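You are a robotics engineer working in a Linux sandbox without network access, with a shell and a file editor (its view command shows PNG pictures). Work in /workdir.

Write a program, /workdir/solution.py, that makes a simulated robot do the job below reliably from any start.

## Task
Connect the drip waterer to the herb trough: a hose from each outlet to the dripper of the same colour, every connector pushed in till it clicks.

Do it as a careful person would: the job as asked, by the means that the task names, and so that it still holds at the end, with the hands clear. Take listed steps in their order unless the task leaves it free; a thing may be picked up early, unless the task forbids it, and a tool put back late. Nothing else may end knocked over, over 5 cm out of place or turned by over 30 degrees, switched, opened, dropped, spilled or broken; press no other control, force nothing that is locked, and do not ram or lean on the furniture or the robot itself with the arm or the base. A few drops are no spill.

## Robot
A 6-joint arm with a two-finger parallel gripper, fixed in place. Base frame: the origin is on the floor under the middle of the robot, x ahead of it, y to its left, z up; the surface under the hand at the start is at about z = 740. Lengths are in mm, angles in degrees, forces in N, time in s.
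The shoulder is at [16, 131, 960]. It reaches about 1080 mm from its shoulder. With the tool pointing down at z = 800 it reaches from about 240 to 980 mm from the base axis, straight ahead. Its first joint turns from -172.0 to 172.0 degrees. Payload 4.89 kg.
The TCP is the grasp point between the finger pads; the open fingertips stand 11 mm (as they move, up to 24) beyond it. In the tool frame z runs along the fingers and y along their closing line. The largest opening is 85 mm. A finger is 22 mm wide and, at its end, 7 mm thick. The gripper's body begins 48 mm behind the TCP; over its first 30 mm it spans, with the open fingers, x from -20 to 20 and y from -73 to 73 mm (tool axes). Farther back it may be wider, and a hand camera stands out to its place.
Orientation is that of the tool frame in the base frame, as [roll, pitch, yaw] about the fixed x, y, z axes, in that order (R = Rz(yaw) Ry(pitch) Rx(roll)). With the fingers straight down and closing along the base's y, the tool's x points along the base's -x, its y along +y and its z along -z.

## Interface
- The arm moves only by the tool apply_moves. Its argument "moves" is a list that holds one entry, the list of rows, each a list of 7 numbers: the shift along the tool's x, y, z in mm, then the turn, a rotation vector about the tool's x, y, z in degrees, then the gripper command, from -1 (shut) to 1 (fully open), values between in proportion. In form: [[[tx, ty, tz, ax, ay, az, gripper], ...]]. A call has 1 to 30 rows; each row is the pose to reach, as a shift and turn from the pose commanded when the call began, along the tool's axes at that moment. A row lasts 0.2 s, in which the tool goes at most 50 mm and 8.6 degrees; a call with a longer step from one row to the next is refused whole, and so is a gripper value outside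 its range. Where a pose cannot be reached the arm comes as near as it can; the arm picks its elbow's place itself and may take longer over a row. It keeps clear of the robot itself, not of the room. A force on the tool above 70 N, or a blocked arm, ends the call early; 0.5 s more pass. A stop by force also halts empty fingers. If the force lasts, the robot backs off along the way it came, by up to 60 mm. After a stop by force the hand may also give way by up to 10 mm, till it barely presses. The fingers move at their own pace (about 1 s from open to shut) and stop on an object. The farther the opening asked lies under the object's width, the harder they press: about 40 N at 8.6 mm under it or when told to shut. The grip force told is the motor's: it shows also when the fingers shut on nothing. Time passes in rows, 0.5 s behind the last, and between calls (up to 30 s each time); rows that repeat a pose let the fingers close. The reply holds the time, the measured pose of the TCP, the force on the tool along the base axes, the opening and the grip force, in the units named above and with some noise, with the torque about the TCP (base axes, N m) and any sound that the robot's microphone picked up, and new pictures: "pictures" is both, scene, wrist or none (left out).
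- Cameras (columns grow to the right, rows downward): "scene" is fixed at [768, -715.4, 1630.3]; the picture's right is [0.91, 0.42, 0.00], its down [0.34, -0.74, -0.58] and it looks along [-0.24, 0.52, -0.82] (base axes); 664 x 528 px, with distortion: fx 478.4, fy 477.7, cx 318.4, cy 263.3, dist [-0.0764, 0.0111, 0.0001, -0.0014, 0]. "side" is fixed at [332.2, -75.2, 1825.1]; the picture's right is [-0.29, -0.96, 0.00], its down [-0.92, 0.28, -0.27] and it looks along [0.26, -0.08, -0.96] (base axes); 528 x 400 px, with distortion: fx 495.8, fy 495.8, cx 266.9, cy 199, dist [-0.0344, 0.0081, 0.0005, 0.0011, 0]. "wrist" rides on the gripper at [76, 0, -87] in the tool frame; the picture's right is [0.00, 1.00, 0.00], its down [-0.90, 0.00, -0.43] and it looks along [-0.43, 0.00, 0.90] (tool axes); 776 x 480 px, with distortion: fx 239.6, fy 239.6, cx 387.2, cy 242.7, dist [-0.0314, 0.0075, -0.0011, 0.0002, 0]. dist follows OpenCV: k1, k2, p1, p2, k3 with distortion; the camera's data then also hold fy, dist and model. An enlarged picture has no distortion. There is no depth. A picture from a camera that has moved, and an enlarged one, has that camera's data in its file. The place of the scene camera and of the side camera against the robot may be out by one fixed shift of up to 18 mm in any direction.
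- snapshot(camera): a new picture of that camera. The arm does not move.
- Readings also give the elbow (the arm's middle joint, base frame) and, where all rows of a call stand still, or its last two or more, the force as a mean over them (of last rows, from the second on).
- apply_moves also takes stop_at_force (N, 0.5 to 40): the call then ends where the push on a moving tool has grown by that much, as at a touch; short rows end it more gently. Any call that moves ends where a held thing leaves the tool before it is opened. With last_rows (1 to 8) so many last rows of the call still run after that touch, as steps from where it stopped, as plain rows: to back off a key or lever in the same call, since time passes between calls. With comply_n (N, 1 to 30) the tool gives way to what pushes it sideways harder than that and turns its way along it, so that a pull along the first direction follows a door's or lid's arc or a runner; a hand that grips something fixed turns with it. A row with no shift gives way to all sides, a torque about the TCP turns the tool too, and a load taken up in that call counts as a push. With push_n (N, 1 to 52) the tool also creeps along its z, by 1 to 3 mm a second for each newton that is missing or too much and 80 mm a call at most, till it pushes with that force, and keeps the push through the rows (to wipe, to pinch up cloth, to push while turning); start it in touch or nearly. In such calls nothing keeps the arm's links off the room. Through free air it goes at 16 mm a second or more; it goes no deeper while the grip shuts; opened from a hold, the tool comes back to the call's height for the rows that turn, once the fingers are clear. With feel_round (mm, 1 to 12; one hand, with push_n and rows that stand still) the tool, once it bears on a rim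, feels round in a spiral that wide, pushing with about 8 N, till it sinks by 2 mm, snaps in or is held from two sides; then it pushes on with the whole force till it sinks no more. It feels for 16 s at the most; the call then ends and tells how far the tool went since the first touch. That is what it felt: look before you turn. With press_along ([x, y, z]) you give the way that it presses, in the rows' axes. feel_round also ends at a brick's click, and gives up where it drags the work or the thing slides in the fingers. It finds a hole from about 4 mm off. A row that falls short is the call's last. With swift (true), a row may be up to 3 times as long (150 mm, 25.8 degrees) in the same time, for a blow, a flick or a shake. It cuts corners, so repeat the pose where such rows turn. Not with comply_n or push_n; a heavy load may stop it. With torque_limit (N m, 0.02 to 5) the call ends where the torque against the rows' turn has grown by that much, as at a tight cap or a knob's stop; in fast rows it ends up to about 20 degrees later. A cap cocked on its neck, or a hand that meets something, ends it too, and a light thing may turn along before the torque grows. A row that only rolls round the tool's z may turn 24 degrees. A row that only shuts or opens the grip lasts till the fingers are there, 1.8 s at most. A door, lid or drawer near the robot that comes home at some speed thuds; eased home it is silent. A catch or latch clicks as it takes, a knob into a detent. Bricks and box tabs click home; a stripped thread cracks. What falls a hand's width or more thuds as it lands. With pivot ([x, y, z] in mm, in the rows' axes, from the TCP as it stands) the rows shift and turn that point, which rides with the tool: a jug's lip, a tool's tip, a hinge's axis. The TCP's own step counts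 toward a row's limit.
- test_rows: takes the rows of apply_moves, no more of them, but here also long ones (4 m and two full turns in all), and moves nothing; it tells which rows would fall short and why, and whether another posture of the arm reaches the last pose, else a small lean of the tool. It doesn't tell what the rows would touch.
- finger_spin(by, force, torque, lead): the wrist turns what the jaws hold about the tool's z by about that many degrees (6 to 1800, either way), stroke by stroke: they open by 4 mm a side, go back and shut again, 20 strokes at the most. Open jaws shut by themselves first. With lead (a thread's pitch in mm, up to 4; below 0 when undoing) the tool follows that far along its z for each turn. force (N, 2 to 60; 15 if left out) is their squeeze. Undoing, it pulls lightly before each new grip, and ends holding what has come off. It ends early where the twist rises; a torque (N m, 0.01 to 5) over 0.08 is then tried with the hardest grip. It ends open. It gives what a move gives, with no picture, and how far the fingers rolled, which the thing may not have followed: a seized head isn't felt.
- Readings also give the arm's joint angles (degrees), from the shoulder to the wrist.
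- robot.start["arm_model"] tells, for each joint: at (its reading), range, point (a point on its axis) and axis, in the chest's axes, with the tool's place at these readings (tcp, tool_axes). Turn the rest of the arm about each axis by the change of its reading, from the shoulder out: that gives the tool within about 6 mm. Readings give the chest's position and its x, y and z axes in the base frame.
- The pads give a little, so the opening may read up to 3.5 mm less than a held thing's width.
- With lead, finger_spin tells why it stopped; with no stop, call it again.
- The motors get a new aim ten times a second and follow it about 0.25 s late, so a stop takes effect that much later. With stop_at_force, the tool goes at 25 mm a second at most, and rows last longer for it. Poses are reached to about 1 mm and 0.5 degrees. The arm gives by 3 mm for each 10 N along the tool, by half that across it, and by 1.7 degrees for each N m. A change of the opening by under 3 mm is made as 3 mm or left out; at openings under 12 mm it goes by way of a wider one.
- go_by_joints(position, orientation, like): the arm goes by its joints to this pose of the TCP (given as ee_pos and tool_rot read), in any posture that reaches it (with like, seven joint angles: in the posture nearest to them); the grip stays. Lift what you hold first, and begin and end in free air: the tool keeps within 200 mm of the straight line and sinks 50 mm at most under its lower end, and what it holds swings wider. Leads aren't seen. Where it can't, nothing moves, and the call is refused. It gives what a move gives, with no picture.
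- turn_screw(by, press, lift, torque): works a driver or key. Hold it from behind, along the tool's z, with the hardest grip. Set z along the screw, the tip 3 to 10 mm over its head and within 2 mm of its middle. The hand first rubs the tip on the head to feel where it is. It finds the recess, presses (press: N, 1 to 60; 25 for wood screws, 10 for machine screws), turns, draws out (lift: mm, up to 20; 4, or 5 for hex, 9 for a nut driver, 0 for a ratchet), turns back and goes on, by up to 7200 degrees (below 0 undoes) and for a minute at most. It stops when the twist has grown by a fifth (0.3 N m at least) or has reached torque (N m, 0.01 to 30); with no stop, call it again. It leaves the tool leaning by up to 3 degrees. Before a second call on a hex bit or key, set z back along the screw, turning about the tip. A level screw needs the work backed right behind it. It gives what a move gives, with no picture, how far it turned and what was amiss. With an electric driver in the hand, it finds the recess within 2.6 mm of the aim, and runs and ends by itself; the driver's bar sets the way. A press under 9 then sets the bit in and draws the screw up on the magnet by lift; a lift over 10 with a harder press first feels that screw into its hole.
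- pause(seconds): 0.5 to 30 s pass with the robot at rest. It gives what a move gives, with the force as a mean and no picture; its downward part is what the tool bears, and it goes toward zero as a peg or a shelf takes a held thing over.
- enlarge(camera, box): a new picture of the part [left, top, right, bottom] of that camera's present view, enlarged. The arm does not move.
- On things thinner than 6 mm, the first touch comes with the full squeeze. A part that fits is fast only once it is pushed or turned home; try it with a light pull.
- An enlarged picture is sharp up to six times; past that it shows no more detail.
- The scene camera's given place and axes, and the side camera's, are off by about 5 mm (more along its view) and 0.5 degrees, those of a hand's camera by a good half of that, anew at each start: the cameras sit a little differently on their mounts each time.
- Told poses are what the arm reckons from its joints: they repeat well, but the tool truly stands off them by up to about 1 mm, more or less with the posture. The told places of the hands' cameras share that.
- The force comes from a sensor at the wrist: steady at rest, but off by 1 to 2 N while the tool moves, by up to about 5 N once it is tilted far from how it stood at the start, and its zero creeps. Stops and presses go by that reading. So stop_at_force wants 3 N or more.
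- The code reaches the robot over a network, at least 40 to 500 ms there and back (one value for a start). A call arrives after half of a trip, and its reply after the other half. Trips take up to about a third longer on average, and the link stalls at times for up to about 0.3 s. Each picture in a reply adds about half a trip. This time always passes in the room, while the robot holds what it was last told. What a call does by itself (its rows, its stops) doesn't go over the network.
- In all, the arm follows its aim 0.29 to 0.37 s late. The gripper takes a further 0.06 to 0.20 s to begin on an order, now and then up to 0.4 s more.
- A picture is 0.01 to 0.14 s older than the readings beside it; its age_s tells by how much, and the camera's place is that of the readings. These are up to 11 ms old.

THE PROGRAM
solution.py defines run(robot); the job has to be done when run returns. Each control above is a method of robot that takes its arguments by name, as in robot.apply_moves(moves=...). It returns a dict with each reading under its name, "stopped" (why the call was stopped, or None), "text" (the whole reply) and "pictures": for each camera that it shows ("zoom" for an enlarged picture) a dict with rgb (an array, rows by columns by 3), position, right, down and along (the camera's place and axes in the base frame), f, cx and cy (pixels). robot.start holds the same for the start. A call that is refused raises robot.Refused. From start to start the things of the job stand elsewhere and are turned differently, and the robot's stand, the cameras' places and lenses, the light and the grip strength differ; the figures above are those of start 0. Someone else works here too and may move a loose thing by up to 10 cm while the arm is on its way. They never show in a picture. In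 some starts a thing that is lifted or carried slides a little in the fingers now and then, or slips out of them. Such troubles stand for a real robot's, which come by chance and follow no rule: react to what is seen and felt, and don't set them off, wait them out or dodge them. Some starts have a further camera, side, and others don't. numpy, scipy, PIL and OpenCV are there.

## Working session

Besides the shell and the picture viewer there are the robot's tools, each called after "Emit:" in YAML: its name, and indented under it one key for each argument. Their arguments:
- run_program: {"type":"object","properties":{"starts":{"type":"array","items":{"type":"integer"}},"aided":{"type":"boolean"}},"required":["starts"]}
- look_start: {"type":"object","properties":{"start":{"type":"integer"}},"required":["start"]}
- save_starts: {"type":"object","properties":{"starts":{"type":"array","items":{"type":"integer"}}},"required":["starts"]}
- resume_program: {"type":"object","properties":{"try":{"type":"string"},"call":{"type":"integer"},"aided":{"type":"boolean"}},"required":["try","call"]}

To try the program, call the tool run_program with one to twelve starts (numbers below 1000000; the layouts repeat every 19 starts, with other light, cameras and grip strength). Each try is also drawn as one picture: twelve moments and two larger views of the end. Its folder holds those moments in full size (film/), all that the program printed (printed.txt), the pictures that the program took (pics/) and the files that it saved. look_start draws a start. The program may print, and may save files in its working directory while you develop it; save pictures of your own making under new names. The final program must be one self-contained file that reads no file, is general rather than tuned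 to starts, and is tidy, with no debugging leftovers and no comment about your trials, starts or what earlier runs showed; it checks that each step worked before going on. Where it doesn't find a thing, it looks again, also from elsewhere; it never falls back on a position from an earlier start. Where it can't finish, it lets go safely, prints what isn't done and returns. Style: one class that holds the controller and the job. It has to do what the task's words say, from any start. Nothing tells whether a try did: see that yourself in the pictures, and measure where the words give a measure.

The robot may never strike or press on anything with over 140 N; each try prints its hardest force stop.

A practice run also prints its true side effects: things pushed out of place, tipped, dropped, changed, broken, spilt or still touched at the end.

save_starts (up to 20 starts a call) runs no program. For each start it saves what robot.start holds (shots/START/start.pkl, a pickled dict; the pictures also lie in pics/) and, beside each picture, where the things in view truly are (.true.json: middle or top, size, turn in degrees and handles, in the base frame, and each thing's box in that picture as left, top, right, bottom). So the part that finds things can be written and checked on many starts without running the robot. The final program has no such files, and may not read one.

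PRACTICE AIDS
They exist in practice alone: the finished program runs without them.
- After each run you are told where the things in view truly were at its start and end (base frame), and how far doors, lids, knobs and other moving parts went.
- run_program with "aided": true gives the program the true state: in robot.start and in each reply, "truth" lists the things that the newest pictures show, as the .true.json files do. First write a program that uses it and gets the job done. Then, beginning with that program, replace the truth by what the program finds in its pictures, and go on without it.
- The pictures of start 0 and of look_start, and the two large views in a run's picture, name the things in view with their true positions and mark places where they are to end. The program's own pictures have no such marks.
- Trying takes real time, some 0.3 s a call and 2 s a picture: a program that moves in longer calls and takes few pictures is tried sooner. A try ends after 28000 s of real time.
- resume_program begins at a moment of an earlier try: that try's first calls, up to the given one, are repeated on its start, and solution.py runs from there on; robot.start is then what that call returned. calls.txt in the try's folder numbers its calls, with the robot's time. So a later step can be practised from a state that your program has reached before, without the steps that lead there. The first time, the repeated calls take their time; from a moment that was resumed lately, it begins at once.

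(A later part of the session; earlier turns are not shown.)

```bash
cd /workdir; sed -n 700,980p dev/core.py; cat dev/hooks.py; cat dev/lg.sh dev/mk.sh; cat dev/off.py
```

```text
    def room(self, positions, turns, hoses):
        """For tool poses: the arm's distance from rigid things (NaN if out of reach) and from these hoses."""
        reached = self.reaches(positions, turns)
        rigid, soft = np.full(reached.shape, np.nan), np.full(reached.shape, 99.0)
        positions, turns = positions[reached], np.broadcast_to(turns, reached.shape + (3, 3))[reached]
        points = np.concatenate([positions[:, None] + self.balls[:, :3] @ turns.swapaxes(1, 2), self.joints(positions, turns)[1]], 1)
        radii = np.append(self.balls[:, 3], [55, 55, 55, 48, 48])
        gaps = points[..., 2] - self.top - PLANT_HEIGHT - 5
        low = gaps - radii < 10
        gaps[low] = self.clearance(points[low])
        rigid[reached] = (gaps - radii).min(1)
        if hoses:
            tree = spatial.cKDTree(np.concatenate(hoses)[::2])
            soft[reached] = np.minimum((tree.query(points, distance_upper_bound=70)[0] - radii).min(1), 99)
        return rigid, soft

    def way_costs(self, positions, turns, hoses):
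        """What it costs to reach and leave tool poses, for each length of backing off along the fingers."""
        def leg(back, up, margin=8):
            rigid, soft = self.room(positions - back * turns[..., 2] + up * UP, turns, hoses)
            cost = np.where(rigid > 0.5, np.maximum(margin - rigid, 0), np.inf) + 0.3 * np.maximum(12 - soft, 0)
            return np.where(np.isnan(rigid) & (up > 60), 2, cost)

        shared = leg(0, 0, margin=3)
        positions = np.where(np.isfinite(shared)[..., None], positions, np.nan)
        shared = shared + sum(leg(back, up) for back, up in ((20, 0), (45, 0), (70, 0), (0, 45), (0, 100), (0, 160)))
        return np.array([shared + 0.01 * back + sum(leg(part, 0) for part in range(back, 70, -50))
                         + sum(leg(back, up) for up in range(50, 250 - back, 60)) for back in BACK_OFFS])

    def backed_off(self, pose, hoses):
        """The pose drawn back along the fingers to where the hand is free to rise."""
        back = BACK_OFFS[self.way_costs(pose[0][None], pose[1][None], hoses).argmin()]
        return pose[0] - back * pose[1][:, 2], pose[1]

    def grips(self, connector, hoses):
        """Places, turns and costs [lean, way round] of the tool poses that hold a connector."""
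        middle, axis = connector
        headings = swung(across(-UP + 1e-3 * EAST, axis), axis, ROUNDS)
        positions, turns = grip_pose(middle, axis, headings, LEANS[:, None], DEEPEST)
        lowest = positions[..., 2] + FINGER_END * turns[..., 2, 2] - np.abs(turns[..., 2, :2]) @ [PAD_HALF, OPENING / 2 + 7]
        raised = np.clip((self.top - OUTLET_HEIGHT + 1 - lowest) / np.maximum(-headings[:, 2], 1e-3), 0, 8)
        positions = positions - raised[..., None] * headings
        return positions, turns, self.way_costs(positions, turns, hoses).min(0) + raised + 0.2 * np.abs(LEANS - 38)[:, None]

    def best_pair(self, grips, seats, extra=0.0):
        """(Cost, grip pose, pose at the socket) of the best two poses of the same lean."""
        first, last = (self.joints(*poses[:2])[0] for poses in (grips, seats))
        turned = np.degrees(np.arccos(np.clip((np.einsum("lgij,lsij->lgs", grips[1], seats[1]) - 1) / 2, -1, 1)))
        moved = np.nan_to_num(np.abs(first[:, :, None] - last[:, None]).sum(-1))
        cost = grips[2][:, :, None] + seats[2][:, None] + 0.03 * turned + 0.015 * moved + extra
        cost += 3 * self.setbacks * (self.chance.normal(size=grips[2].shape)[:, :, None] + self.chance.normal(size=seats[2].shape)[:, None])
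        lean, grip, seat = np.unravel_index(cost.argmin(), cost.shape)
        return cost.min(), (grips[0][lean, grip], grips[1][lean, grip]), (seats[0][lean, seat], seats[1][lean, seat])

    def landing_costs(self, socket, ways):
        """How awkward a hose's free end is to take, if the hose springs from a socket in each of these ways."""
        places = (socket + np.multiply.outer([70, LANDING, 105], ways)) * [1, 1, 0] + (self.top - OUTLET_HEIGHT + TIP) * UP
        poses = grip_pose(places[..., None, None, :], -UP, swung(EAST, UP, ROUNDS), np.array([[30], [45]]), DEEPEST)
        rigid, soft = self.room(*poses, list(self.hoses.values()))
        middle, axes = self.row_frame(OUTLETS)
        cost = 50 / (1 + ((rigid > 2) & (soft > 0)).sum((2, 3))) + 0.5 * np.maximum((middle - places) @ axes[:, 0], 0)
        if self.hoses:
            below = spatial.cKDTree(np.concatenate(list(self.hoses.values()))[:, :2]).query(places[..., :2])[0]
            cost += 0.3 * np.maximum(40 - below, 0)
        return cost.mean(0)

    def plan_first(self, colour):
        """Chooses a loose connector and its socket so that the hose's other end lands where it can be taken."""
        arches, plans = list(self.hoses.values()), []
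        grips = [self.grips(connector, arches + [hose[6:]]) for connector, hose in self.spares]
        for row, socket in enumerate(self.sockets[:, colour]):
            seats = self.grips((socket + BODY * UP, -UP), arches)
            ways = seats[1][0, :, :, 1]
            landings = self.landing_costs(socket, ways)
            for (connector, hose), grip in zip(self.spares, grips):
                dragged = np.linspace(hose[-1], socket + LANDING * ways, 20) * [1, 1, 0] + (self.top - 50) * UP
                cost = landings + 0.1 * np.linalg.norm(dragged[-1] - dragged[0], axis=1) + 15 * (self.clearance(dragged).min(0) < 0)
                side = (grip[1][..., 1] @ (hose[-1] - connector[0]))[..., None]
                plans.append((*self.best_pair(grip, seats, np.where(side > 0, cost, np.roll(cost, len(ROUNDS) // 2))), row, connector, hose))
        return min(plans, key=lambda plan: plan[0])

    def plan_second(self, colour, row, connector):
        """Chooses how to take a hose's free end and hold it at its socket, clear of the arch that the hose will make."""
        others = [hose for other, hose in self.hoses.items() if other != colour]
        start, end = self.sockets[[1 - row, row], colour] + (BODY + BOOT) * UP
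        round_ = np.linspace(0, 0.85 * np.pi, 50)[:, None]
        arch = start + (end - start) * (1 - np.cos(round_)) / 2 + 0.36 * HOSE_LENGTH * np.sin(round_) * UP
        grips = self.grips(connector, others + [self.hoses[colour][:-6]])
        return self.best_pair(grips, self.grips((self.sockets[row, colour] + BODY * UP, -UP), others + [arch]))

    def carry_way(self, start, goal, held):
        """The way that takes a held connector straight to a goal, yawing the short way round if the joints allow."""
        pitch = Rotation.align_vectors([goal[1] @ held[1]], [start[1] @ held[1]])[0].as_rotvec()
        yaw = Rotation.from_matrix(goal[1] @ (Rotation.from_rotvec(pitch).as_matrix() @ start[1]).T).as_rotvec()[2]
        first, last = (position + turn @ held[0] for position, turn in (start, goal))
        for yaw in yaw, yaw - np.copysign(2 * np.pi, yaw):
            def way(share):
                turns = (Rotation.from_rotvec(share * yaw * UP) * Rotation.from_rotvec(share * pitch)).as_matrix() @ start[1]
                return first + share * (last - first) - turns @ held[0], turns
            poses = way(np.linspace(0, 1, 60)[:, None])
            if self.reaches(*poses).all() and np.abs(np.diff(self.joints(*poses)[0], axis=0)).max() < 30:
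                return way
        return None

    # ---------------------------------------------------------------- handling a connector

    def holding(self):
        return self.opening == 0 and 10.5 < self.reply["width"] < 17

    def take(self, connector, grip, hoses):
        """Grips a connector, if it still is where it was seen; gives it in the tool frame."""
        before, near = self.backed_off(grip, hoses), grip[0] - BACK_OFFS[0] * grip[1][:, 2]
        self.opening = OPENING
        if not (self.travel(*self.highest(*before)) and self.descend(*before) and self.go(near, step=5, stop_at_force=9)):
            raise Trouble("the hand met something on its way to a connector")
        self.settle()
        view = self.enlarge(connector[0], 45)
        (middle, _), met = fit_connector([view], *connector, FAR_EDGES, FAR_FIT)
        moved = np.linalg.norm(np.cross(middle - connector[0], unit(middle - view["position"])))
        if met < 0.5 or moved > 4:
            raise Trouble("a connector is no longer where it was seen")
        if not self.go(*grip, step=5, rest=1, stop_at_force=7):
            raise Trouble("the fingers met something beside a connector")
        self.set_opening(0)
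        self.taken_at = self.aim
        if not self.holding():
            raise Trouble("the fingers missed a connector")
        return self.check_hold(((connector[0] - self.pose[0]) @ self.pose[1], connector[1] @ self.pose[1]))

    def check_hold(self, held):
        """Sees how the connector sits in the fingers."""
        if not self.holding():
            raise Trouble("a connector slipped out of the fingers")
        seen, met = self.fit_held(self.enlarge(self.pose[0] + self.pose[1] @ (held[0] + 1.5 * held[1]), 31), held)
        self.held = seen if met > 0.65 else (held[0] * [1, 0, 1], unit(held[1] * [1, 0, 1]))
        return self.held

    def carry(self, held, goal, hoses, tether=None):
        """Lifts a held connector over what is in the way and lowers it to a goal."""
        position, turn = self.aim
        rise = (goal[0] + goal[1] @ held[0] - position - turn @ held[0])[2]
        best, share = (np.inf, None), np.linspace(0, 1, 40)[:, None]
        for height in np.arange(0, 231, 23) + max(-rise, 0):
            start, end = (position + (rise + height) * UP, turn), (goal[0] + height * UP, goal[1])
            way = self.carry_way(start, end, held) or self.sweep(start, end, min(start[0][2], end[0][2]))
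            positions, turns = way(share)
            rigid, soft = self.room(positions, turns, hoses)
            tips, boots = (positions + turns @ (held[0] + along * held[1]) for along in (TIP, -BOOT))
            rigid = np.nan_to_num(np.minimum(rigid, self.clearance(tips) - 3), nan=-30)
            if hoses:
                soft = np.minimum(soft, spatial.cKDTree(np.concatenate(hoses)).query(tips)[0] - 8)
            cost = 10 * np.maximum(8 - rigid, 0).max() + 0.15 * np.maximum(12 - soft, 0).sum() + 0.03 * height
            if tether is not None:
                cost += 0.5 * max(np.linalg.norm(boots - tether, axis=1).max() - 0.72 * HOSE_LENGTH, 0)
            best = min(best, (cost, start, way), key=lambda plan: plan[0])
        _, start, way = best
        if not (self.go(*start, step=15) and self.follow(paced(way, 20, 5)) and self.descend(*goal)):
            raise Trouble("a connector was lost or stopped on its way")
        self.settle()

    def press(self, force, floor):
        """Pushes down in short steps till a click is heard, the force is reached or the tool is down at a height."""
        clicks = self.clicks
        while self.clicks == clicks and self.force[2] < force and self.pose[0][2] > floor and self.aim[0][2] > floor - 15:
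            if not self.go(self.aim[0] - 2.2 * UP, rest=2) or not self.holding():
                raise Trouble("a connector slipped while it was pushed")
        return self.clicks > clicks

    def insert(self, held, heading, socket):
        """Feels for the hole round the place where it was seen, then pushes the connector in till it clicks."""
        sideways = np.cross(UP, heading)
        for pecks in PECKS[:1], PECKS[:7], PECKS[7:]:
            held = self.check_hold(held)
            for ahead, aside in pecks:
                position, turn = holding_pose(held, heading, socket + ahead * heading + aside * sideways)
                self.go(position + 2 * UP, turn, step=8, rest=2)
                zero = self.force[2]
                if self.press(zero + 8, position[2] - 9):
                    return
                depth = position[2] - self.pose[0][2]
                if depth > 8.5 and self.force[2] < zero + 4:
                    raise Trouble("a socket is no longer where it was seen")
                if depth > 3 and self.push_home(zero, position[2] - 14, heading):
                    return
                self.go(position + 2 * UP, step=8)
                if depth > 3:
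                    break
            self.go(*holding_pose(held, heading, socket + HOVER * UP), step=8)
            self.settle()
        raise Trouble("a connector did not click in")

    def push_home(self, zero, floor, heading):
        """Pushes an entered connector on; if it binds, leans on it a little from either side."""
        entered = self.aim[0]
        for ahead in (2, -2, 4, -4, 0):
            if self.press(zero + 29, floor):
                return True
            self.go(entered + ahead * heading, step=3, rest=2)
        return False

    def let_go(self, hoses):
        """Opens the fingers and draws the hand back."""
        self.go(*self.pose, rest=1)
        self.set_opening(OPENING)
        self.go(*self.backed_off(self.aim, hoses), step=12)

    def recover(self):
        """Sets down what the hand holds, where it was taken, and gets the hand clear."""
        hoses = list(self.hoses.values())
        if self.holding() and np.linalg.norm(self.aim[0] - self.taken_at[0]) > 10:
            with contextlib.suppress(Trouble):
                self.carry(self.held, (self.taken_at[0] + 15 * UP, self.taken_at[1]), hoses)
            if self.holding():
                self.go(np.append(self.aim[0][:2], self.top - OUTLET_HEIGHT), step=5, stop_at_force=4)
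        if self.aim[0][2] < self.top + CLEAR_HEIGHT - 60 or self.opening == 0:
            self.let_go(hoses)

    # ---------------------------------------------------------------- the job

    def order(self):
        """The colours from one end of the trough to the other, such that few outlets get hemmed in by earlier plugs."""
        outlets, drippers = self.sockets @ self.row_frame(OUTLETS)[1][:, 1]

        def hemmed(order):
            return sum(outlets[order[:n]].min() < outlets[order[n]] < outlets[order[:n]].max() for n in range(1, len(order)))

        return min(np.argsort(drippers), np.argsort(-drippers), key=hemmed)

    def plug(self, colour, row, connector, grip, seat, own_hose):
        """Takes a connector, brings it to a socket and clicks it in."""
        others = [hose for other, hose in self.hoses.items() if other != colour]
        socket, heading = self.sockets[row, colour], across(seat[1][:, 2], UP)
        tether = self.sockets[1 - row, colour] + (BODY + BOOT) * UP if self.filled[1 - row, colour] else None
        held = self.take(connector, grip, others + [own_hose])
        self.carry(held, holding_pose(held, heading, socket + HOVER * UP), others, tether)
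        self.insert(held, heading, socket)
        self.filled[row, colour] = True
        self.let_go(others)

    def plug_first_end(self, colour):
        if not self.spares:
            self.find_spares()
        cost, grip, seat, row, connector, hose = self.plan_first(colour)
        if cost == np.inf:
            raise Trouble("no loose connector can be taken")
        self.plug(colour, row, connector, grip, seat, hose[6:])
        self.spares = [spare for spare in self.spares if spatial.distance.cdist(spare[1][:1], hose).min() > 15]
        side = np.sign(grip[1][:, 1] @ (hose[-1] - connector[0]))
        self.hoses[colour] = self.sockets[row, colour] + np.outer([0, LANDING], side * seat[1][:, 1])

    def plug_second_end(self, colour):
        row = self.filled[:, colour].argmin()
        connector = self.find_free_end(colour, 1 - row)
        cost, grip, seat = self.plan_second(colour, row, connector)
        if cost == np.inf:
            raise Trouble("the free end of a hose cannot be taken")
        self.plug(colour, row, connector, grip, seat, self.hoses[colour][:-6])
        self.inspect()

    def run(self):
        self.find_sockets()
        order, failures = self.order(), np.zeros(5, int)
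        while left := [colour for colour in order if not self.filled[:, colour].all() and failures[colour] < 6]:
            colour = left[0]
            try:
                (self.plug_second_end if self.filled[:, colour].any() else self.plug_first_end)(colour)
                self.setbacks = 0
            except Trouble as trouble:
                print(trouble)
                failures[colour] += 1
                self.setbacks += 1
                self.recover()
                if not self.filled[:, colour].any():
                    self.spares = []
                self.inspect()


def run(robot):
    HoseJob(robot).run()


# ======================= development only
import pickle, time, traceback
np.set_printoptions(precision=1, suppress=True, linewidth=250, legacy='1.25')
Z = UP
LOG = open('log.txt', 'w')
def say(*a): print(*a, file=LOG, flush=True)
class Spy:
    def __init__(s, robot): s.r = robot; s.start = robot.start; s.Refused = robot.Refused; s.n = 0; s.truth = None; s.loud = False; s.meta = open('meta.pkl', 'wb'); s.fmax = 0
    def __getattr__(s, name):
        def call(**kw):
            rep = getattr(s.r, name)(**kw); s.n += 1
            if rep.get('truth'): s.truth = rep['truth']
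            if name == 'apply_moves':
                extra = [l for l in rep['text'].split('\n') if l.split(':')[0] not in ('time','ee_pos','tool_rot','ft_force','torque','width','finger_force','joint angles','elbow','chest position','chest axes',"joints allow a turn about the tool's z of",'mean force')]
                say(f'{"   " if extra or s.loud else "  ."}#{s.n} t{rep["time"]} p', np.array(rep['ee_pos']), 'F', rep.get('mean force', rep['ft_force']), 'w', rep['width'], 'q', np.round(rep['joint angles']).astype(int), extra or '')
            for c in rep.get('pictures', {}).values():
                c['id'] = s.n; d = {k: v for k, v in c.items() if k != 'rgb'}; d['truth'] = rep.get('truth'); pickle.dump(d, s.meta); s.meta.flush()
            return rep
        return call
def dump(job, name, **kw):
    d = {k: v for k, v in vars(job).items() if k not in ('robot', 'reply', 'balls', 'bo', 'hd')}; d['lens'] = {k: v for k, v in d['lens'].items() if k != 'picture'}; d['lens']['rgb'] = np.zeros(d['lens']['rgb'].shape[:2] + (0,))
    d['reply'] = {k: v for k, v in job.reply.items() if k != 'pictures'}
    pickle.dump((d, kw), open(f'{job.robot.n:04d}_{name}.pkl', 'wb'))
def ids(views): return [v['id'] for v in views]
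class Dev(HoseJob):
    def __init__(s, robot):
        super().__init__(Spy(robot)); W, u, v = layout(robot)
        s.bo = lambda P: np.stack([(P-W)@u, (P-W)@v, P[..., 2]], -1).round().astype(int); s.hd = lambda a: int(round(np.degrees(np.arctan2(a@v, a@u))))
    def say(s, *a): say(f'#{s.robot.n} t{s.reply["time"]:.0f}', *a)
    def near(s, m):
        ts = [t for t in s.robot.truth or [] if t['name'] == 'hose connector']
        if not ts: return ''
        t = min(ts, key=lambda t: np.linalg.norm(t['centre'] - m)); return f'err {(m - t["centre"]).round()} tilt {t["tilt"]}'
    def survey(s, target, *a, **k):
        r = super().survey(target, *a, **k); dump(s, 'survey', target=target, views=[ids(x) for x in r]); s.say('survey', s.bo(target), len(r[0])); return r
    def note_spares(s, place):
        super().note_spares(place); s.say('spares', [(*s.bo(c[0]).tolist(), len(h) * 6) for c, h in s.spares])
    def find_connectors(s, *a):
        r = super().find_connectors(*a); s.say('cands', [(round(float(l), 2), round(float(m), 2)) for l, m, c in r]); return r
    def find_free_end(s, colour, row):
        try: m, a = super().find_free_end(colour, row)
        finally: h = s.hoses[colour]; s.say('trace', len(h) * 6 - 6, s.bo(h[::-1][::11][::-1]).tolist())
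        s.say('B', s.bo(m), 'tilt %.0f' % angle(a, -Z), 'dir', s.hd(a), s.near(m + 1.5 * a)); return m, a
    def inspect(s):
        super().inspect(); s.say('inspect', s.filled.astype(int).tolist(), s.joined.astype(int), {int(c): (len(h) * 6, s.bo(h[len(h) // 2]).tolist()) for c, h in s.hoses.items()})
    def plan_first(s, colour):
        dump(s, 'plan1', colour=colour); r = cost, grip, seat, row, con, hose = super().plan_first(colour)
        s.say('PLAN1', s.bo(s.sockets[row, colour]), 'from', s.bo(con[0]), 'lean %.0f' % angle(grip[1][:, 2], con[1]), 'h', s.hd(seat[1][:, 2]), 'flop', s.hd(seat[1][:, 1] * np.sign(grip[1][:, 1] @ (hose[-1] - con[0]))), 'cost %.0f' % cost); return r
    def plan_second(s, colour, row, con):
        dump(s, 'plan2', colour=colour, row=row, con=con); r = cost, grip, seat = super().plan_second(colour, row, con)
        s.say('PLAN2', s.bo(s.sockets[row, colour]), 'lean %.0f' % angle(grip[1][:, 2], con[1]), 'g', s.hd(grip[1][:, 2]), 'h', s.hd(seat[1][:, 2]), 'cost %.0f' % cost); return r
    def fit_held(s, view, held):
        dump(s, 'held', held=held, pic=view['id']); (m, a), met = r = super().fit_held(view, held)
        s.say('held', m, 'lean %.1f' % np.degrees(np.arctan2(a[0], a[2])), 'dtip', m + 23 * a - held[0] - 23 * held[1], 'met %.2f' % met, s.near(s.pose[0] + s.pose[1] @ (m + 1.5 * a))); return r
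    def enlarge(s, target, radius):
        v = super().enlarge(target, radius)
        if radius == 45: dump(s, 'approach', pic=v['id'], target=target)
        return v
    def insert(s, *a):
        s.robot.loud = True; n = s.robot.n
        try: super().insert(*a); s.say('CLICK after', s.robot.n - n, 'calls')
        finally: s.robot.loud = False
    def recover(s):
        s.say('TROUBLE', traceback.format_exc().strip().split('\n')[-1]); super().recover()
def run(robot):
    job = Dev(robot)
    try: job.run()
    except Exception: say('CRASH', traceback.format_exc()); raise
    job.say('END', job.filled.sum(), job.joined.sum(), 'cpu %.0f' % time.process_time())
# lg.sh run [from] [to]
grep -v '^ ' $1/log.txt | grep -v ' survey \| cands ' | sed -n "${2:-1},${3:-999}p" | cut -c1-${W:-210}
cd /workdir; cat dev/core.py dev/hooks.py dev/lay.py > solution.py; python3 -c "import ast;ast.parse(open('solution.py').read())"
exec(open('/workdir/dev/core.py').read())
import pickle,time,glob,sys
np.set_printoptions(precision=1, suppress=True, linewidth=220); Z=UP
L=pickle.load(open('/workdir/dev/layouts.pkl','rb'))
def board(run):
    W,u,v=L[int(run.rstrip('/').split('start')[-1])%19]
    return W,u,v,(lambda P:np.stack([(P-W)@u,(P-W)@v,P[...,2]],-1)),(lambda a:np.stack([a@u,a@v,a[...,2]],-1))
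def load(run,name):
    d,kw=pickle.load(open(glob.glob(f'{run}/*{name}*.pkl')[0],'rb')); j=HoseJob.__new__(HoseJob); vars(j).update(d); j.balls=hand_balls(); return j,kw
_M={}
def meta(run):
    if run not in _M:
        _M[run]={}; f=open(run+'/meta.pkl','rb')
        try:
            while 1: d=pickle.load(f); _M[run][d['id']]=d
        except EOFError: pass
    return _M[run]
def pic(run,j,i):
    d=dict(meta(run)[i]); d['rgb']=cv2.imread(glob.glob(f'{run}/pics/{i:03d}_*.png')[0])[...,::-1].copy(); return j.prepare(j.view_of(d,j.mount))
def draw(view,conns=(),hoses=(),looks=False):
    im=(view['looks'][...,::-1][...,[0,2,1]]*255).astype(np.uint8).copy() if looks else view['rgb'][...,::-1].copy()
    for m,a in conns:
        for p,q in outline(view,m,a,FAR_EDGES): cv2.line(im,tuple(np.int32(np.clip(p,-2000,3000)*16)),tuple(np.int32(np.clip(q,-2000,3000)*16)),(255,0,255),1,cv2.LINE_AA,4)
    for k,h in enumerate(hoses):
        for p in project(view,h): cv2.circle(im,tuple(np.int32(np.clip(p,-99,3000))),1,[(0,255,255),(255,255,0),(0,0,255),(0,255,0),(255,128,255),(255,255,255)][k%6],-1)
    return im
def show(ims,cols=3,width=1500):
    w=width//cols; h=int(w*.62); out=[]
    for im in ims:
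        s=min(w/im.shape[1],h/im.shape[0]); r=cv2.resize(im,None,fx=s,fy=s,interpolation=cv2.INTER_AREA); o=np.zeros((h,w,3),np.uint8); o[:r.shape[0],:r.shape[1]]=r[:h,:w]; out.append(o)
    while len(out)%cols: out.append(out[0]*0)
    cv2.imwrite('/tmp/m.png',np.vstack([np.hstack(out[i:i+cols]) for i in range(0,len(out),cols)]))
def crop(view,conns,half=32,size=300,looks=False,lines=True):
    m=conns[0][0]; q=project(view,m); k=size/(2*half*view['f']/np.linalg.norm(m-view['position']))
    M=np.array([[k,0,size/2-k*q[0]],[0,k,size/2-k*q[1]]])
    src=(view['looks'][...,[2,0,1]]*255).astype(np.uint8) if looks else view['rgb'][...,::-1].copy()
    im=cv2.warpAffine(src,M,(size,size),flags=cv2.INTER_CUBIC)
    for n,(m,a) in enumerate(conns if lines else []):
        for p,r in outline(view,m,a,FAR_EDGES)*k+M[:,2]: cv2.line(im,tuple(np.int32(p*16)),tuple(np.int32(r*16)),[(255,0,255),(0,255,0),(255,255,0)][n%3],1,cv2.LINE_AA,4)
    return im
```

```bash
cd /workdir; ls runs; ls runs/*010* | head -30; cat dev/t9.py; cat dev/wt.py; cat dev/lay.py | cut -c1-200
```

```text
002_start6
003_start6
004_start6
005_start6
006_start1
006_start10
006_start14
006_start3
007_start12
007_start2
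007_start7
007_start9
008_start0
008_start1
008_start10
008_start12
008_start13
008_start14
008_start15
008_start16
008_start18
008_start2
008_start3
008_start6
009_start7
010_start0
010_start13
010_start3
runs/010_start0:
0053_survey.pkl
0078_plan1.pkl
0078_survey.pkl
0086_approach.pkl
0089_held.pkl
0094_held.pkl
0128_survey.pkl
0153_plan2.pkl
0153_survey.pkl
0160_approach.pkl
0163_held.pkl
0168_held.pkl
0205_plan1.pkl
0205_survey.pkl
0212_approach.pkl
0215_held.pkl
0221_held.pkl
0253_survey.pkl
0278_plan2.pkl
0278_survey.pkl
0285_approach.pkl
0288_held.pkl
0294_held.pkl
0339_held.pkl
0377_held.pkl
0419_survey.pkl
0439_survey.pkl
0464_survey.pkl
0489_survey.pkl
exec(open('/workdir/dev/off.py').read())
def mk(s):
    W,u,v=L[s]; d=pickle.load(open(f'/workdir/shots/{s}/start.pkl','rb')); R=type('R',(),{'start':d}); j=HoseJob(R)
    P=lambda a,b,z:W*[1,1,0]+a*u+b*v+z*Z
    j.sockets=np.array([[P(0,b,834) for b in (-40,40,-80,80,0)],[P(160,b,836) for b in (-140,-70,0,70,140)]]); j.top=835.
    for a,b in ((404,364),(324,284),(244,204),(-221,-261),(-311,-351)):
        for p,q in ((a,b),(b,a)):
            h=np.array([P(x,p,754) for x in range(-6,170,6)]+[P(175+20*np.sin(t),(p+q)/2+(p-q)/2*np.cos(t),754) for t in np.linspace(0,np.pi,10)]+[P(x,q,754) for x in range(168,-7,-6)])
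            j.spares.append(((P(-26,p,757),-u),h))
    return j,W,u,v,P
if __name__=='__main__':
  for s in map(int,sys.argv[1:]):
    j,W,u,v,P=mk(s); hd=lambda a:int(round(np.degrees(np.arctan2(a@v,a@u)))); out=f'L{s:2d} '; t=time.time()
    for c in range(5):
        cost,grip,seat,row,con,hose=j.plan_first(c)
        if not np.isfinite(cost): out+=' NONE'; break
        f=seat[1][:,1]*np.sign(grip[1][:,1]@(hose[-1]-con[0])); S=j.sockets[row,c]
        out+=f'| {"byprg"[c]} {"OD"[row]} v{(con[0]-W)@v:.0f} l{angle(grip[1][:,2],con[1]):.0f} h{hd(seat[1][:,2])} f{hd(f)} c{cost:.0f}'
        j.spares=[x for x in j.spares if np.linalg.norm(x[0][0]-con[0])>1 and np.linalg.norm(x[0][0]-hose[-1])>25]; j.filled[row,c]=True
        B=(S+88*f)*[1,1,0]+772*Z; ax=unit(-Z-.3*f); t_=np.linspace(0,1,68)[:,None]; a,b=S+32*Z,B-20*ax
        j.hoses[c]=(1-t_)**3*a+3*t_*(1-t_)**2*(a+200*Z+20*f)+3*t_**2*(1-t_)*(b-300*ax)+t_**3*b
        cost,grip,seat=j.plan_second(c,1-row,(B,ax)); out+=f' > l{angle(grip[1][:,2],ax):.0f} g{hd(grip[1][:,2])} h{hd(seat[1][:,2])} c{cost:.0f} '
        j.filled[:,c]=True; a,b=j.sockets[:,c]+32*Z; r=np.linspace(0,np.pi,68)[:,None]; j.hoses[c]=a+(b-a)*(1-np.cos(r))/2+146*np.sin(r)*Z
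    print(out,'%.0fs'%(time.time()-t),flush=True)
exec(open('/workdir/dev/off.py').read())
for run in sys.argv[1:]:
    last={}
    for i,d in meta(run).items():
        for t in d['truth'] or []:
            if 'hose' not in t['name']:
                c=np.array(t['centre'])
                if t['name'] not in last or np.linalg.norm(c-last[t['name']])>1.5: print(run,i,t['name'],c,t['yaw']); last[t['name']]=c
LAY={(527.2, 299.8): ([551.7, -242.5, 750.0], [0.9996, 0.0278, -0.0]), (447.3, -433.4): ([418.4, -404.3, 750.0], [0.6897, -0.7241, 0.0]), (421.3, -451.1): ([324.1, -651.6, 750.0], [0.6613, -0.7501, 0.
def layout(robot):
    k=min(LAY,key=lambda k:np.hypot(k[0]-robot.start['ee_pos'][0],k[1]-robot.start['ee_pos'][1])); W,u=map(np.array,LAY[k]); return W,u,np.cross(Z,u)
```

View /workdir/start0/pics/000_scene.png

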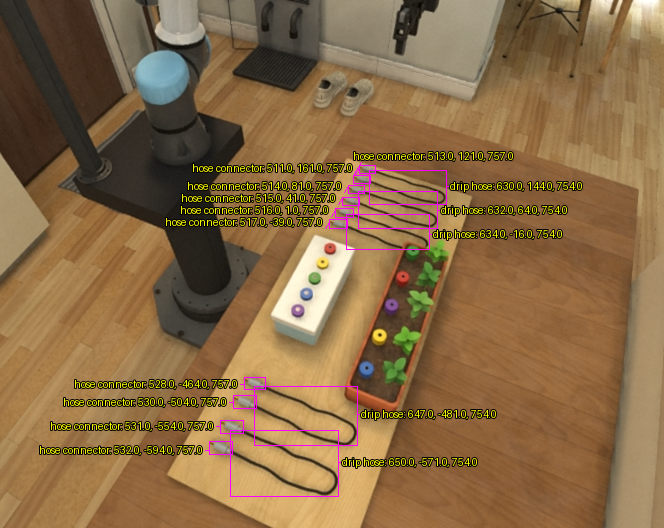

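```bash
cd /workdir; ls runs/010_start3 | grep -v pkl; ls runs/010_start3/film; W=200 sh dev/lg.sh runs/010_start3 1 75
```

```text
calls.txt
film
film.png
log.txt
pics
printed.txt
solution.py
00_0s.png
01_47s.png
02_106s.png
03_164s.png
04_254s.png
05_399s.png
06_622s.png
07_808s.png
08_1000s.png
09_1171s.png
10_1441s.png
11_1764s.png
#53 t74 spares [(-27, 365, 758, 408), (-27, 325, 758, 408), (-27, 205, 758, 408), (-27, 285, 758, 408), (-27, 405, 758, 408), (-27, 245, 758, 408)]
#90 t128 spares [(-27, 365, 758, 408), (-27, 325, 758, 408), (-27, 205, 758, 408), (-27, 285, 758, 408), (-27, 405, 758, 408), (-27, 245, 758, 408), (-27, -220, 758, 408), (-27, -351, 757, 408), (-27,
#90 t128 PLAN1 [ 162 -141  838] from [ -27 -220  758] lean 40 h -2 flop -92 cost 34
#100 t164 held [-2.2 -0.5 23.6] lean 41.4 dtip [ 0.9 -0.7 -0.6] met 0.95 err [ 0. -1.  2.] tilt 90
#105 t175 held [-3.4 -0.4 23.9] lean 42.6 dtip [-0.8  0.2 -0.1] met 0.95 err [-0. -1.  2.] tilt 0
#115 t191 CLICK after 11 calls
#163 t255 trace 402 [[162, -141, 876], [175, -164, 935], [189, -216, 972], [199, -273, 979], [189, -260, 919], [179, -234, 859], [167, -220, 797]]
#163 t255 B [ 164 -215  774] tilt 13 dir 122 err [ 1. -2.  2.] tilt 14
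#163 t255 PLAN2 [  1 -41 836] lean 40 g 18 h -17 cost 8
#173 t290 held [ 1.5 -0.  18.7] lean 41.7 dtip [ 1.   0.1 -1.7] met 0.64 err [-0. -1.  3.] tilt 14
#178 t300 held [ 1.6 -0.6 19.4] lean 41.6 dtip [ 1.1 -0.6 -1. ] met 0.68 err [-0. -1.  2.] tilt 1
#187 t314 CLICK after 10 calls
#215 t349 inspect [[0, 1, 0, 0, 0], [0, 1, 0, 0, 0]] [0 1 0 0 0] {1: (408, [87, -81, 1027])}
#215 t349 PLAN1 [  1  39 836] from [-27 205 758] lean 45 h -2 flop 88 cost 49
#225 t374 held [-2.1 -0.5 23.5] lean 45.1 dtip [ 0.6 -0.6 -0.5] met 0.91 err [ 1. -1.  2.] tilt 90
#230 t385 held [-3.7 -0.5 23.5] lean 45.3 dtip [-1.5  0.   0. ] met 0.95 err [-1. -1.  2.] tilt 1
#239 t399 CLICK after 10 calls
#287 t456 trace 408 [[2, 40, 880], [17, 70, 934], [37, 123, 965], [48, 179, 956], [46, 148, 900], [50, 114, 845], [51, 83, 787]]
#287 t456 B [ 56  73 773] tilt 28 dir -78 err [ 2. -1.  1.] tilt 28
#287 t456 PLAN2 [162 -71 838] lean 30 g 101 h 43 cost inf
#287 t456 TROUBLE <run_path>.Trouble: the free end of a hose cannot be taken
#312 t503 inspect [[0, 1, 0, 1, 0], [0, 1, 0, 0, 0]] [0 1 0 0 0] {1: (408, [88, -81, 1028]), 3: (414, [47, 177, 960])}
#358 t568 trace 408 [[2, 40, 880], [18, 70, 934], [37, 123, 965], [47, 178, 955], [46, 147, 900], [49, 114, 844], [51, 82, 787]]
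#358 t568 B [ 55  73 772] tilt 29 dir -76 err [ 1. -1.  1.] tilt 28
#358 t568 PLAN2 [162 -71 838] lean 30 g 101 h 43 cost inf
#358 t568 TROUBLE <run_path>.Trouble: the free end of a hose cannot be taken
#384 t616 inspect [[0, 1, 0, 1, 0], [0, 1, 0, 0, 0]] [0 1 0 0 0] {1: (408, [87, -81, 1028]), 3: (438, [47, 181, 948])}
#429 t672 trace 402 [[1, 40, 874], [15, 66, 930], [35, 118, 964], [48, 177, 960], [46, 150, 904], [50, 116, 848], [52, 84, 791]]
#429 t672 B [ 55  73 772] tilt 28 dir -77 err [ 1. -1.  1.] tilt 28
#429 t672 PLAN2 [162 -71 838] lean 30 g 102 h 43 cost inf
#429 t672 TROUBLE <run_path>.Trouble: the free end of a hose cannot be taken
#454 t715 inspect [[0, 1, 0, 1, 0], [0, 1, 0, 0, 0]] [0 1 0 0 0] {1: (408, [87, -81, 1028]), 3: (414, [47, 177, 961])}
#499 t772 trace 402 [[1, 39, 874], [15, 66, 930], [35, 117, 964], [48, 176, 960], [46, 150, 904], [49, 116, 849], [52, 85, 791]]
#499 t772 B [ 55  73 773] tilt 28 dir -77 err [ 1. -1.  1.] tilt 28
#499 t772 PLAN2 [162 -71 838] lean 30 g 102 h 43 cost inf
#499 t772 TROUBLE <run_path>.Trouble: the free end of a hose cannot be taken
#524 t809 inspect [[0, 1, 0, 1, 0], [0, 1, 0, 0, 0]] [0 1 0 0 0] {1: (408, [87, -81, 1028]), 3: (414, [47, 177, 959])}
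#569 t868 trace 402 [[1, 40, 874], [15, 66, 930], [35, 117, 964], [48, 176, 961], [45, 151, 904], [49, 116, 849], [48, 88, 790]]
#569 t868 B [ 56  73 772] tilt 28 dir -80 err [ 1. -1.  1.] tilt 28
#569 t868 PLAN2 [162 -71 838] lean 30 g 99 h 43 cost inf
#569 t868 TROUBLE <run_path>.Trouble: the free end of a hose cannot be taken
#595 t911 inspect [[0, 1, 0, 1, 0], [0, 1, 0, 0, 0]] [0 1 0 0 0] {1: (414, [86, -81, 1030]), 3: (414, [48, 177, 960])}
#640 t974 trace 408 [[2, 40, 880], [17, 70, 934], [36, 123, 965], [48, 179, 955], [45, 147, 899], [50, 113, 844], [48, 85, 785]]
#640 t974 B [ 55  73 772] tilt 28 dir -77 err [ 1. -1.  0.] tilt 28
#640 t974 PLAN2 [162 -71 838] lean 30 g 102 h 43 cost inf
#640 t974 TROUBLE <run_path>.Trouble: the free end of a hose cannot be taken
#665 t1012 inspect [[0, 1, 0, 1, 0], [0, 1, 0, 0, 0]] [0 1 0 0 0] {1: (408, [87, -81, 1028]), 3: (438, [48, 179, 949])}
#665 t1012 PLAN1 [  1 -81 836] from [ -27 -310  757] lean 40 h -2 flop -92 cost -15
#675 t1040 held [-2.6 -0.5 23.4] lean 40.6 dtip [ 1.1 -0.2 -1.1] met 0.86 err [-0. -1.  2.] tilt 90
#680 t1051 held [-4.  -0.5 23.5] lean 40.8 dtip [-1.4  0.2 -0. ] met 0.86 err [-1. -0.  3.] tilt 0
#689 t1065 CLICK after 10 calls
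#749 t1137 trace 402 [[2, -80, 874], [14, -102, 933], [28, -154, 971], [37, -212, 980], [29, -199, 920], [22, -172, 860], [14, -158, 796]]
#749 t1137 B [  13 -154  774] tilt 12 dir 109 err [ 1. -2.  2.] tilt 12
#749 t1137 PLAN2 [162  -1 838] lean 45 g 16 h -2 cost 28
#759 t1174 held [ 1.2 -0.4 19.5] lean 45.6 dtip [ 0.3 -1.3 -1.5] met 0.91 err [-1. -1.  2.] tilt 12
#765 t1189 held [ 1.1 -0.3 19.4] lean 45.2 dtip [-0.1  0.2  0. ] met 0.95 err [-0. -1.  2.] tilt 0
#775 t1205 CLICK after 11 calls
#803 t1240 inspect [[1, 1, 0, 1, 0], [1, 1, 0, 0, 0]] [1 1 0 0 0] {0: (408, [41, 65, 972]), 1: (408, [89, -78, 1028]), 3: (414, [49, 176, 959])}
#803 t1240 PLAN1 [  1  79 836] from [-27 285 758] lean 40 h -2 flop 88 cost 36
#810 t1264 TROUBLE <run_path>.Trouble: a connector is no longer where it was seen
#838 t1299 inspect [[1, 1, 0, 1, 0], [1, 1, 0, 0, 0]] [1 1 0 0 0] {0: (408, [40, 65, 973]), 1: (408, [89, -78, 1029]), 3: (414, [48, 178, 960])}
#863 t1330 spares [(-26, 365, 758, 408), (-27, 325, 757, 408), (-26, 405, 758, 408), (-26, 294, 758, 408)]
#863 t1330 PLAN1 [  1  79 836] from [-26 294 758] lean 50 h -2 flop 88 cost 35
#873 t1364 held [-1.1 -0.4 22.7] lean 49.6 dtip [ 0.4 -0.1 -1. ] met 0.95 err [ 1. -2.  2.] tilt 90
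#878 t1375 held [-2.6 -0.4 23.4] lean 51.0 dtip [-1.2 -0.1  0.3] met 1.00 err [-0. -1.  2.] tilt 1
#887 t1390 CLICK after 10 calls
#935 t1452 trace 408 [[1, 80, 880], [13, 108, 937], [24, 160, 973], [33, 218, 968], [27, 192, 911], [22, 166, 852], [15, 144, 790]]
#935 t1452 B [ 15 138 773] tilt 25 dir -93 err [ 1. -1.  1.] tilt 18
#935 t1452 PLAN2 [162  69 838] lean 40 g -41 h -32 cost 52
#945 t1484 held [ 0.7 -0.8 18.9] lean 43.0 dtip [ 0.3 -0.5 -1.9] met 0.73 err [ 0. -0.  2.] tilt 24
#951 t1498 held [ 0.7 -0.3 18.4] lean 42.7 dtip [-0.1  0.4 -0.4] met 0.77 err [ 0. -1.  2.] tilt 1
#961 t1514 CLICK after 11 calls
#989 t1547 inspect [[1, 1, 0, 1, 1], [1, 1, 0, 0, 1]] [1 1 0 0 1] {0: (408, [45, 64, 974]), 1: (408, [90, -77, 1029]), 3: (438, [32, 202, 871]), 4: (408, [82, 30, 1034])}
#989 t1547 PLAN1 [162 139 838] from [-26 365 758] lean 45 h -2 flop 88 cost 55
#999 t1579 held [-2.1 -0.4 23.7] lean 45.2 dtip [ 0.5 -1.1 -0.7] met 1.00 err [ 1. -2.  2.] tilt 90
```

View /workdir/runs/010_start3/film.png

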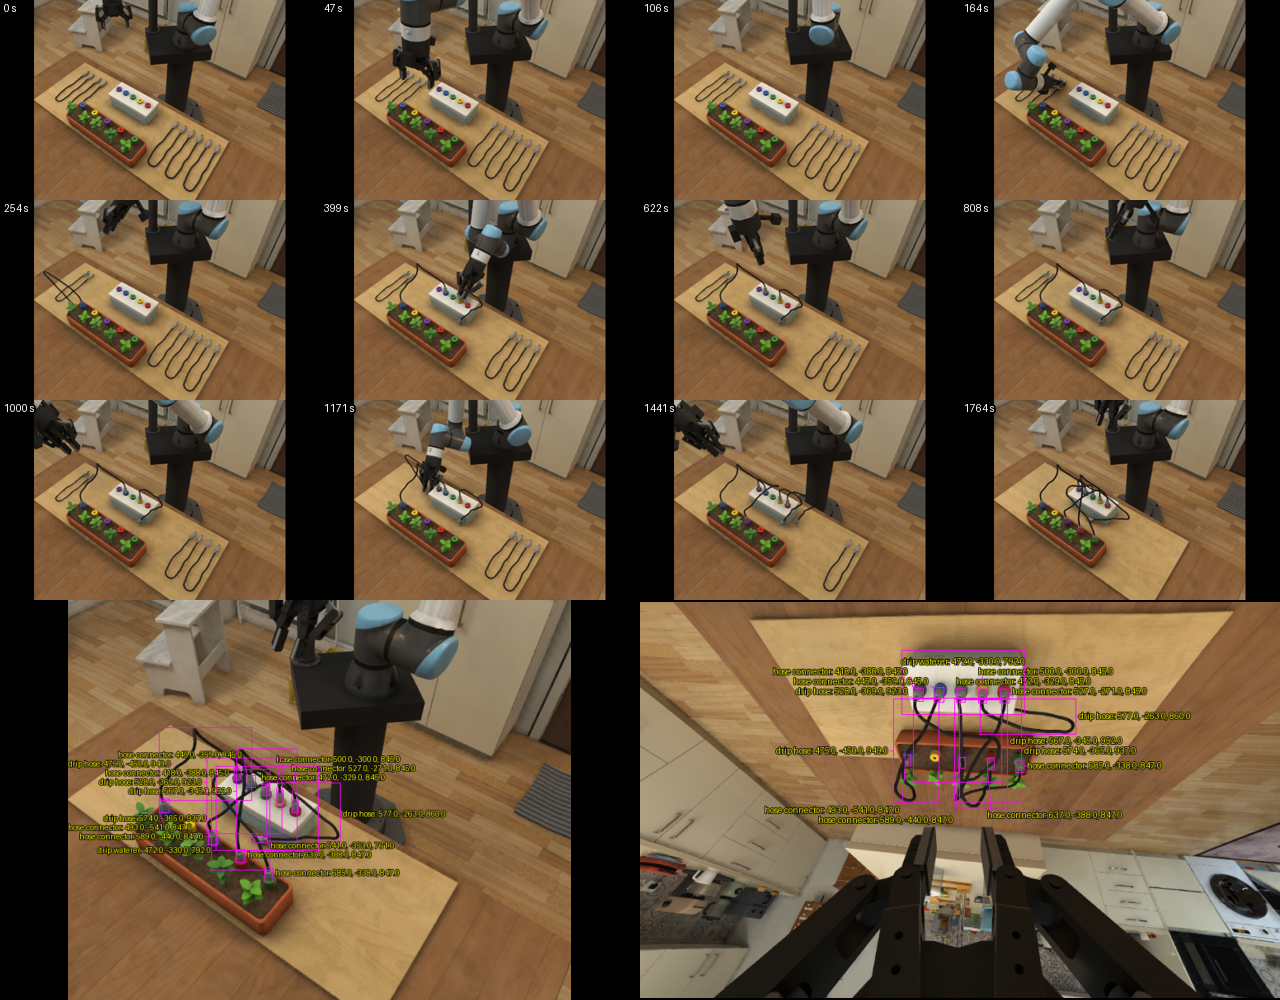

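```bash
cd /workdir; W=200 sh dev/lg.sh runs/010_start3 76 100; echo; W=170 sh dev/lg.sh runs/010_start0 1 40 | grep -v held
```

```text
#1004 t1590 held [-4.2 -0.7 24.3] lean 46.5 dtip [-1.7 -0.1  0.2] met 1.00 err [ 0. -1.  2.] tilt 1
#1014 t1606 CLICK after 11 calls
#1062 t1666 trace 402 [[162, 140, 876], [175, 165, 934], [189, 215, 972], [197, 275, 974], [194, 254, 916], [193, 229, 856], [190, 207, 794]]
#1062 t1666 B [192 200 773] tilt 17 dir -79 err [ 1. -2.  1.] tilt 17
#1062 t1666 PLAN2 [  1  -1 836] lean 35 g -68 h -2 cost 34
#1072 t1699 held [-0.2  0.1 17.7] lean 35.9 dtip [-0.  -0.2 -2.1] met 0.73 err [ 0. -0.  2.] tilt 17
#1078 t1715 held [-0.2 -0.7 18. ] lean 37.1 dtip [ 0.4 -0.7 -0. ] met 0.68 err [-0. -1.  2.] tilt 1
#1087 t1729 CLICK after 10 calls
#1115 t1764 inspect [[1, 1, 1, 1, 1], [1, 1, 1, 0, 1]] [1 1 1 0 1] {0: (408, [40, 73, 952]), 1: (414, [89, -79, 1029]), 2: (408, [131, 3, 989]), 3: (438, [32, 204, 872]), 4: (408, [83, 28, 1033])}
#1115 t1764 END 9 4 cpu 317

#53 t69 spares [(-29, 326, 760, 408), (-29, 366, 761, 408), (-29, 406, 760, 408), (-29, 207, 759, 408), (-29, 247, 760, 408), (-29, 287, 760, 408)]
#78 t114 spares [(-29, 326, 760, 408), (-29, 366, 761, 408), (-29, 406, 760, 408), (-29, 207, 759, 408), (-29, 247, 760, 408), (-29, 287, 760, 408), (-29, -308, 757, 408)
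#78 t114 PLAN1 [ 161 -139  837] from [ -29 -219  758] lean 40 h -17 flop -107 cost 35
#104 t177 CLICK after 11 calls
#153 t242 trace 402 [[161, -140, 875], [165, -165, 934], [162, -220, 969], [153, -278, 972], [156, -259, 912], [165, -229, 855], [171, -209, 792]]
#153 t242 B [ 174 -204  775] tilt 19 dir 59 err [-0.  1.  3.] tilt 19
#153 t242 PLAN2 [  0 -39 835] lean 40 g 25 h -17 cost 23
#177 t300 CLICK after 10 calls
#205 t332 inspect [[0, 1, 0, 0, 0], [0, 1, 0, 0, 0]] [0 1 0 0 0] {1: (408, [90, -75, 1029])}
#205 t332 PLAN1 [  0  41 836] from [-29 247 760] lean 40 h 178 flop 88 cost 44
#230 t387 CLICK after 10 calls
#278 t446 trace 396 [[0, 41, 868], [-27, 21, 871], [15, 19, 828], [75, 26, 814], [59, 79, 783], [29, 135, 769], [-2, 192, 759]]
#278 t446 B [-12 213 759] tilt 90 dir 117 err [-0.  2.  2.] tilt 90
#278 t446 PLAN2 [161 -69 837] lean 65 g 117 h 28 cost 32
#384 t620 TROUBLE <run_path>.Trouble: a socket is no longer where it was seen
#419 t670 inspect [[0, 1, 0, 1, 0], [0, 1, 0, 0, 0]] [0 1 0 0 0] {1: (402, [65, -84, 959]), 3: (48, [-3, 39, 891])}
#489 t755 trace 36 [[-11, 34, 900]]
#489 t755 TROUBLE <run_path>.Trouble: the free end of a hose was not found
#514 t781 inspect [[0, 1, 0, 1, 0], [0, 1, 0, 0, 0]] [0 1 0 0 0] {1: (402, [66, -82, 960]), 3: (42, [-2, 40, 886])}
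#590 t877 trace 36 [[-9, 34, 900]]
#590 t877 TROUBLE <run_path>.Trouble: the free end of a hose was not found
#615 t905 inspect [[0, 1, 0, 1, 0], [0, 1, 0, 0, 0]] [0 1 0 0 0] {1: (408, [67, -80, 959]), 3: (48, [-3, 39, 891])}
#686 t995 trace 36 [[-9, 34, 900]]
#686 t995 TROUBLE <run_path>.Trouble: the free end of a hose was not found
#711 t1024 inspect [[0, 1, 0, 1, 0], [0, 1, 0, 0, 0]] [0 1 0 0 0] {1: (402, [65, -83, 959]), 3: (42, [-2, 40, 886])}
#756 t1078 trace 402 [[0, 41, 874], [-14, 19, 873], [37, 15, 833], [82, 20, 790], [75, 78, 764], [56, 133, 766], [6, 161, 768]]
#756 t1078 B [-15 161 763] tilt 73 dir -178 err [-1.  2.  2.] tilt 73
#756 t1078 PLAN2 [161 -69 837] lean 45 g -143 h 13 cost 28
#765 t1115 TROUBLE <run_path>.Trouble: the fingers missed a connector
#793 t1150 inspect [[0, 1, 0, 1, 0], [0, 1, 0, 0, 0]] [0 1 0 0 0] {1: (402, [65, -82, 959]), 3: (48, [-3, 39, 891])}
```

```bash
cd /workdir; W=150 sh dev/lg.sh runs/010_start13 1 60 | grep -v 'held\|trace' | head -30; grep -n 'pop\|thud' runs/010_start13/log.txt | head -5 | cut -c1-220
```

```text
#53 t78 spares [(-28, 204, 758, 414), (-28, 365, 758, 408), (-28, 325, 758, 408), (-28, 405, 758, 408), (-28, 285, 758, 408), (-28, 245, 758, 408)]
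#73 t118 spares [(-28, 204, 758, 414), (-28, 365, 758, 408), (-28, 325, 758, 408), (-28, 405, 758, 408), (-28, 285, 758, 408), (-28, 245, 758, 408), (
#73 t118 PLAN1 [ 162 -141  837] from [ -28 -220  759] lean 55 h -19 flop -109 cost 45
#84 t155 TROUBLE <run_path>.Trouble: a connector was lost or stopped on its way
#112 t193 inspect [[0, 0, 0, 0, 0], [0, 0, 0, 0, 0]] [0 0 0 0 0] {}
#137 t226 spares [(-28, 284, 759, 408), (-28, 364, 759, 408), (-29, 404, 758, 408), (-26, 204, 762, 408), (-28, 244, 759, 408), (-28, 324, 759, 408)]
#158 t277 spares [(-28, 284, 759, 408), (-28, 364, 759, 408), (-29, 404, 758, 408), (-26, 204, 762, 408), (-28, 244, 759, 408), (-28, 324, 759, 408), 
#158 t277 PLAN1 [ 162 -141  837] from [ -28 -224  758] lean 70 h 11 flop -79 cost 45
#183 t338 CLICK after 11 calls
#208 t380 TROUBLE <run_path>.Trouble: a place could not be looked at
#233 t411 inspect [[0, 0, 0, 0, 0], [0, 1, 0, 0, 0]] [0 0 0 0 0] {1: (162, [178, -166, 939])}
#256 t452 TROUBLE <run_path>.Trouble: a place could not be looked at
#281 t484 inspect [[0, 0, 0, 0, 0], [0, 1, 0, 0, 0]] [0 0 0 0 0] {1: (312, [198, -229, 926])}
#303 t524 TROUBLE <run_path>.Trouble: a place could not be looked at
#328 t555 inspect [[0, 0, 0, 0, 0], [0, 1, 0, 0, 0]] [0 0 0 0 0] {1: (348, [203, -245, 940])}
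#345 t583 TROUBLE <run_path>.Trouble: a place could not be looked at
#370 t617 inspect [[0, 0, 0, 0, 0], [0, 1, 0, 0, 0]] [0 0 0 0 0] {1: (168, [179, -171, 941])}
#392 t651 TROUBLE <run_path>.Trouble: a place could not be looked at
#417 t683 inspect [[0, 0, 0, 0, 0], [0, 1, 0, 0, 0]] [0 0 0 0 0] {1: (264, [193, -212, 956])}
#417 t683 PLAN1 [  0  40 836] from [-28 364 759] lean 55 h -19 flop 71 cost -4
#428 t712 TROUBLE <run_path>.Trouble: a connector was lost or stopped on its way
#456 t748 inspect [[0, 0, 0, 0, 0], [0, 1, 0, 0, 0]] [0 0 0 0 0] {1: (408, [212, -269, 976])}
#481 t779 spares [(-28, 362, 758, 408), (-28, 204, 758, 408), (-28, 284, 758, 408), (-29, 324, 758, 408), (-28, 244, 758, 408), (-28, 404, 758, 408)]
#501 t822 spares [(-28, 362, 758, 408), (-28, 204, 758, 408), (-28, 284, 758, 408), (-29, 324, 758, 408), (-28, 244, 758, 408), (-28, 404, 758, 408), 
#501 t822 PLAN1 [  0  40 836] from [-28 284 758] lean 50 h -34 flop 56 cost 5
#526 t879 CLICK after 11 calls
#574 t944 B [ 55 235 771] tilt 40 dir 102 err [0. 0. 0.] tilt 41
#574 t944 PLAN2 [161 -70 838] lean 45 g 21 h 11 cost 15
#599 t1023 CLICK after 11 calls
#627 t1061 inspect [[0, 0, 0, 1, 0], [0, 0, 0, 1, 0]] [0 0 0 0 0] {3: (414, [-65, -90, 816])}
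481:   #603 t1030.0 p [ 790.9 -311.6 1082.8] F [1.1, 0.0, 0.1] w 29.5 q [-44  27   0  82 137  53 -52] ['heard: pop, thud']
1076:   #1323 t2216.5 p [ 772.9 -225.6 1086.6] F [1.0, -0.1, 0.2] w 29.5 q [-37  19   0 100 164  63 -26] ['heard: pop, thud']
1077:   #1324 t2220.4 p [ 750.  -289.7 1122.5] F [-0.4, 0.5, 0.7] w 29.5 q [-36  37   0  43  77  82  69] ['heard: thud']
3067:   #3994 t6245.8 p [ 689.1 -246.4  877.2] F [-2.38, 2.94, -0.32] w 14.5 q [ -39   42    0   69   86   73 -148] ['heard: pop']
```

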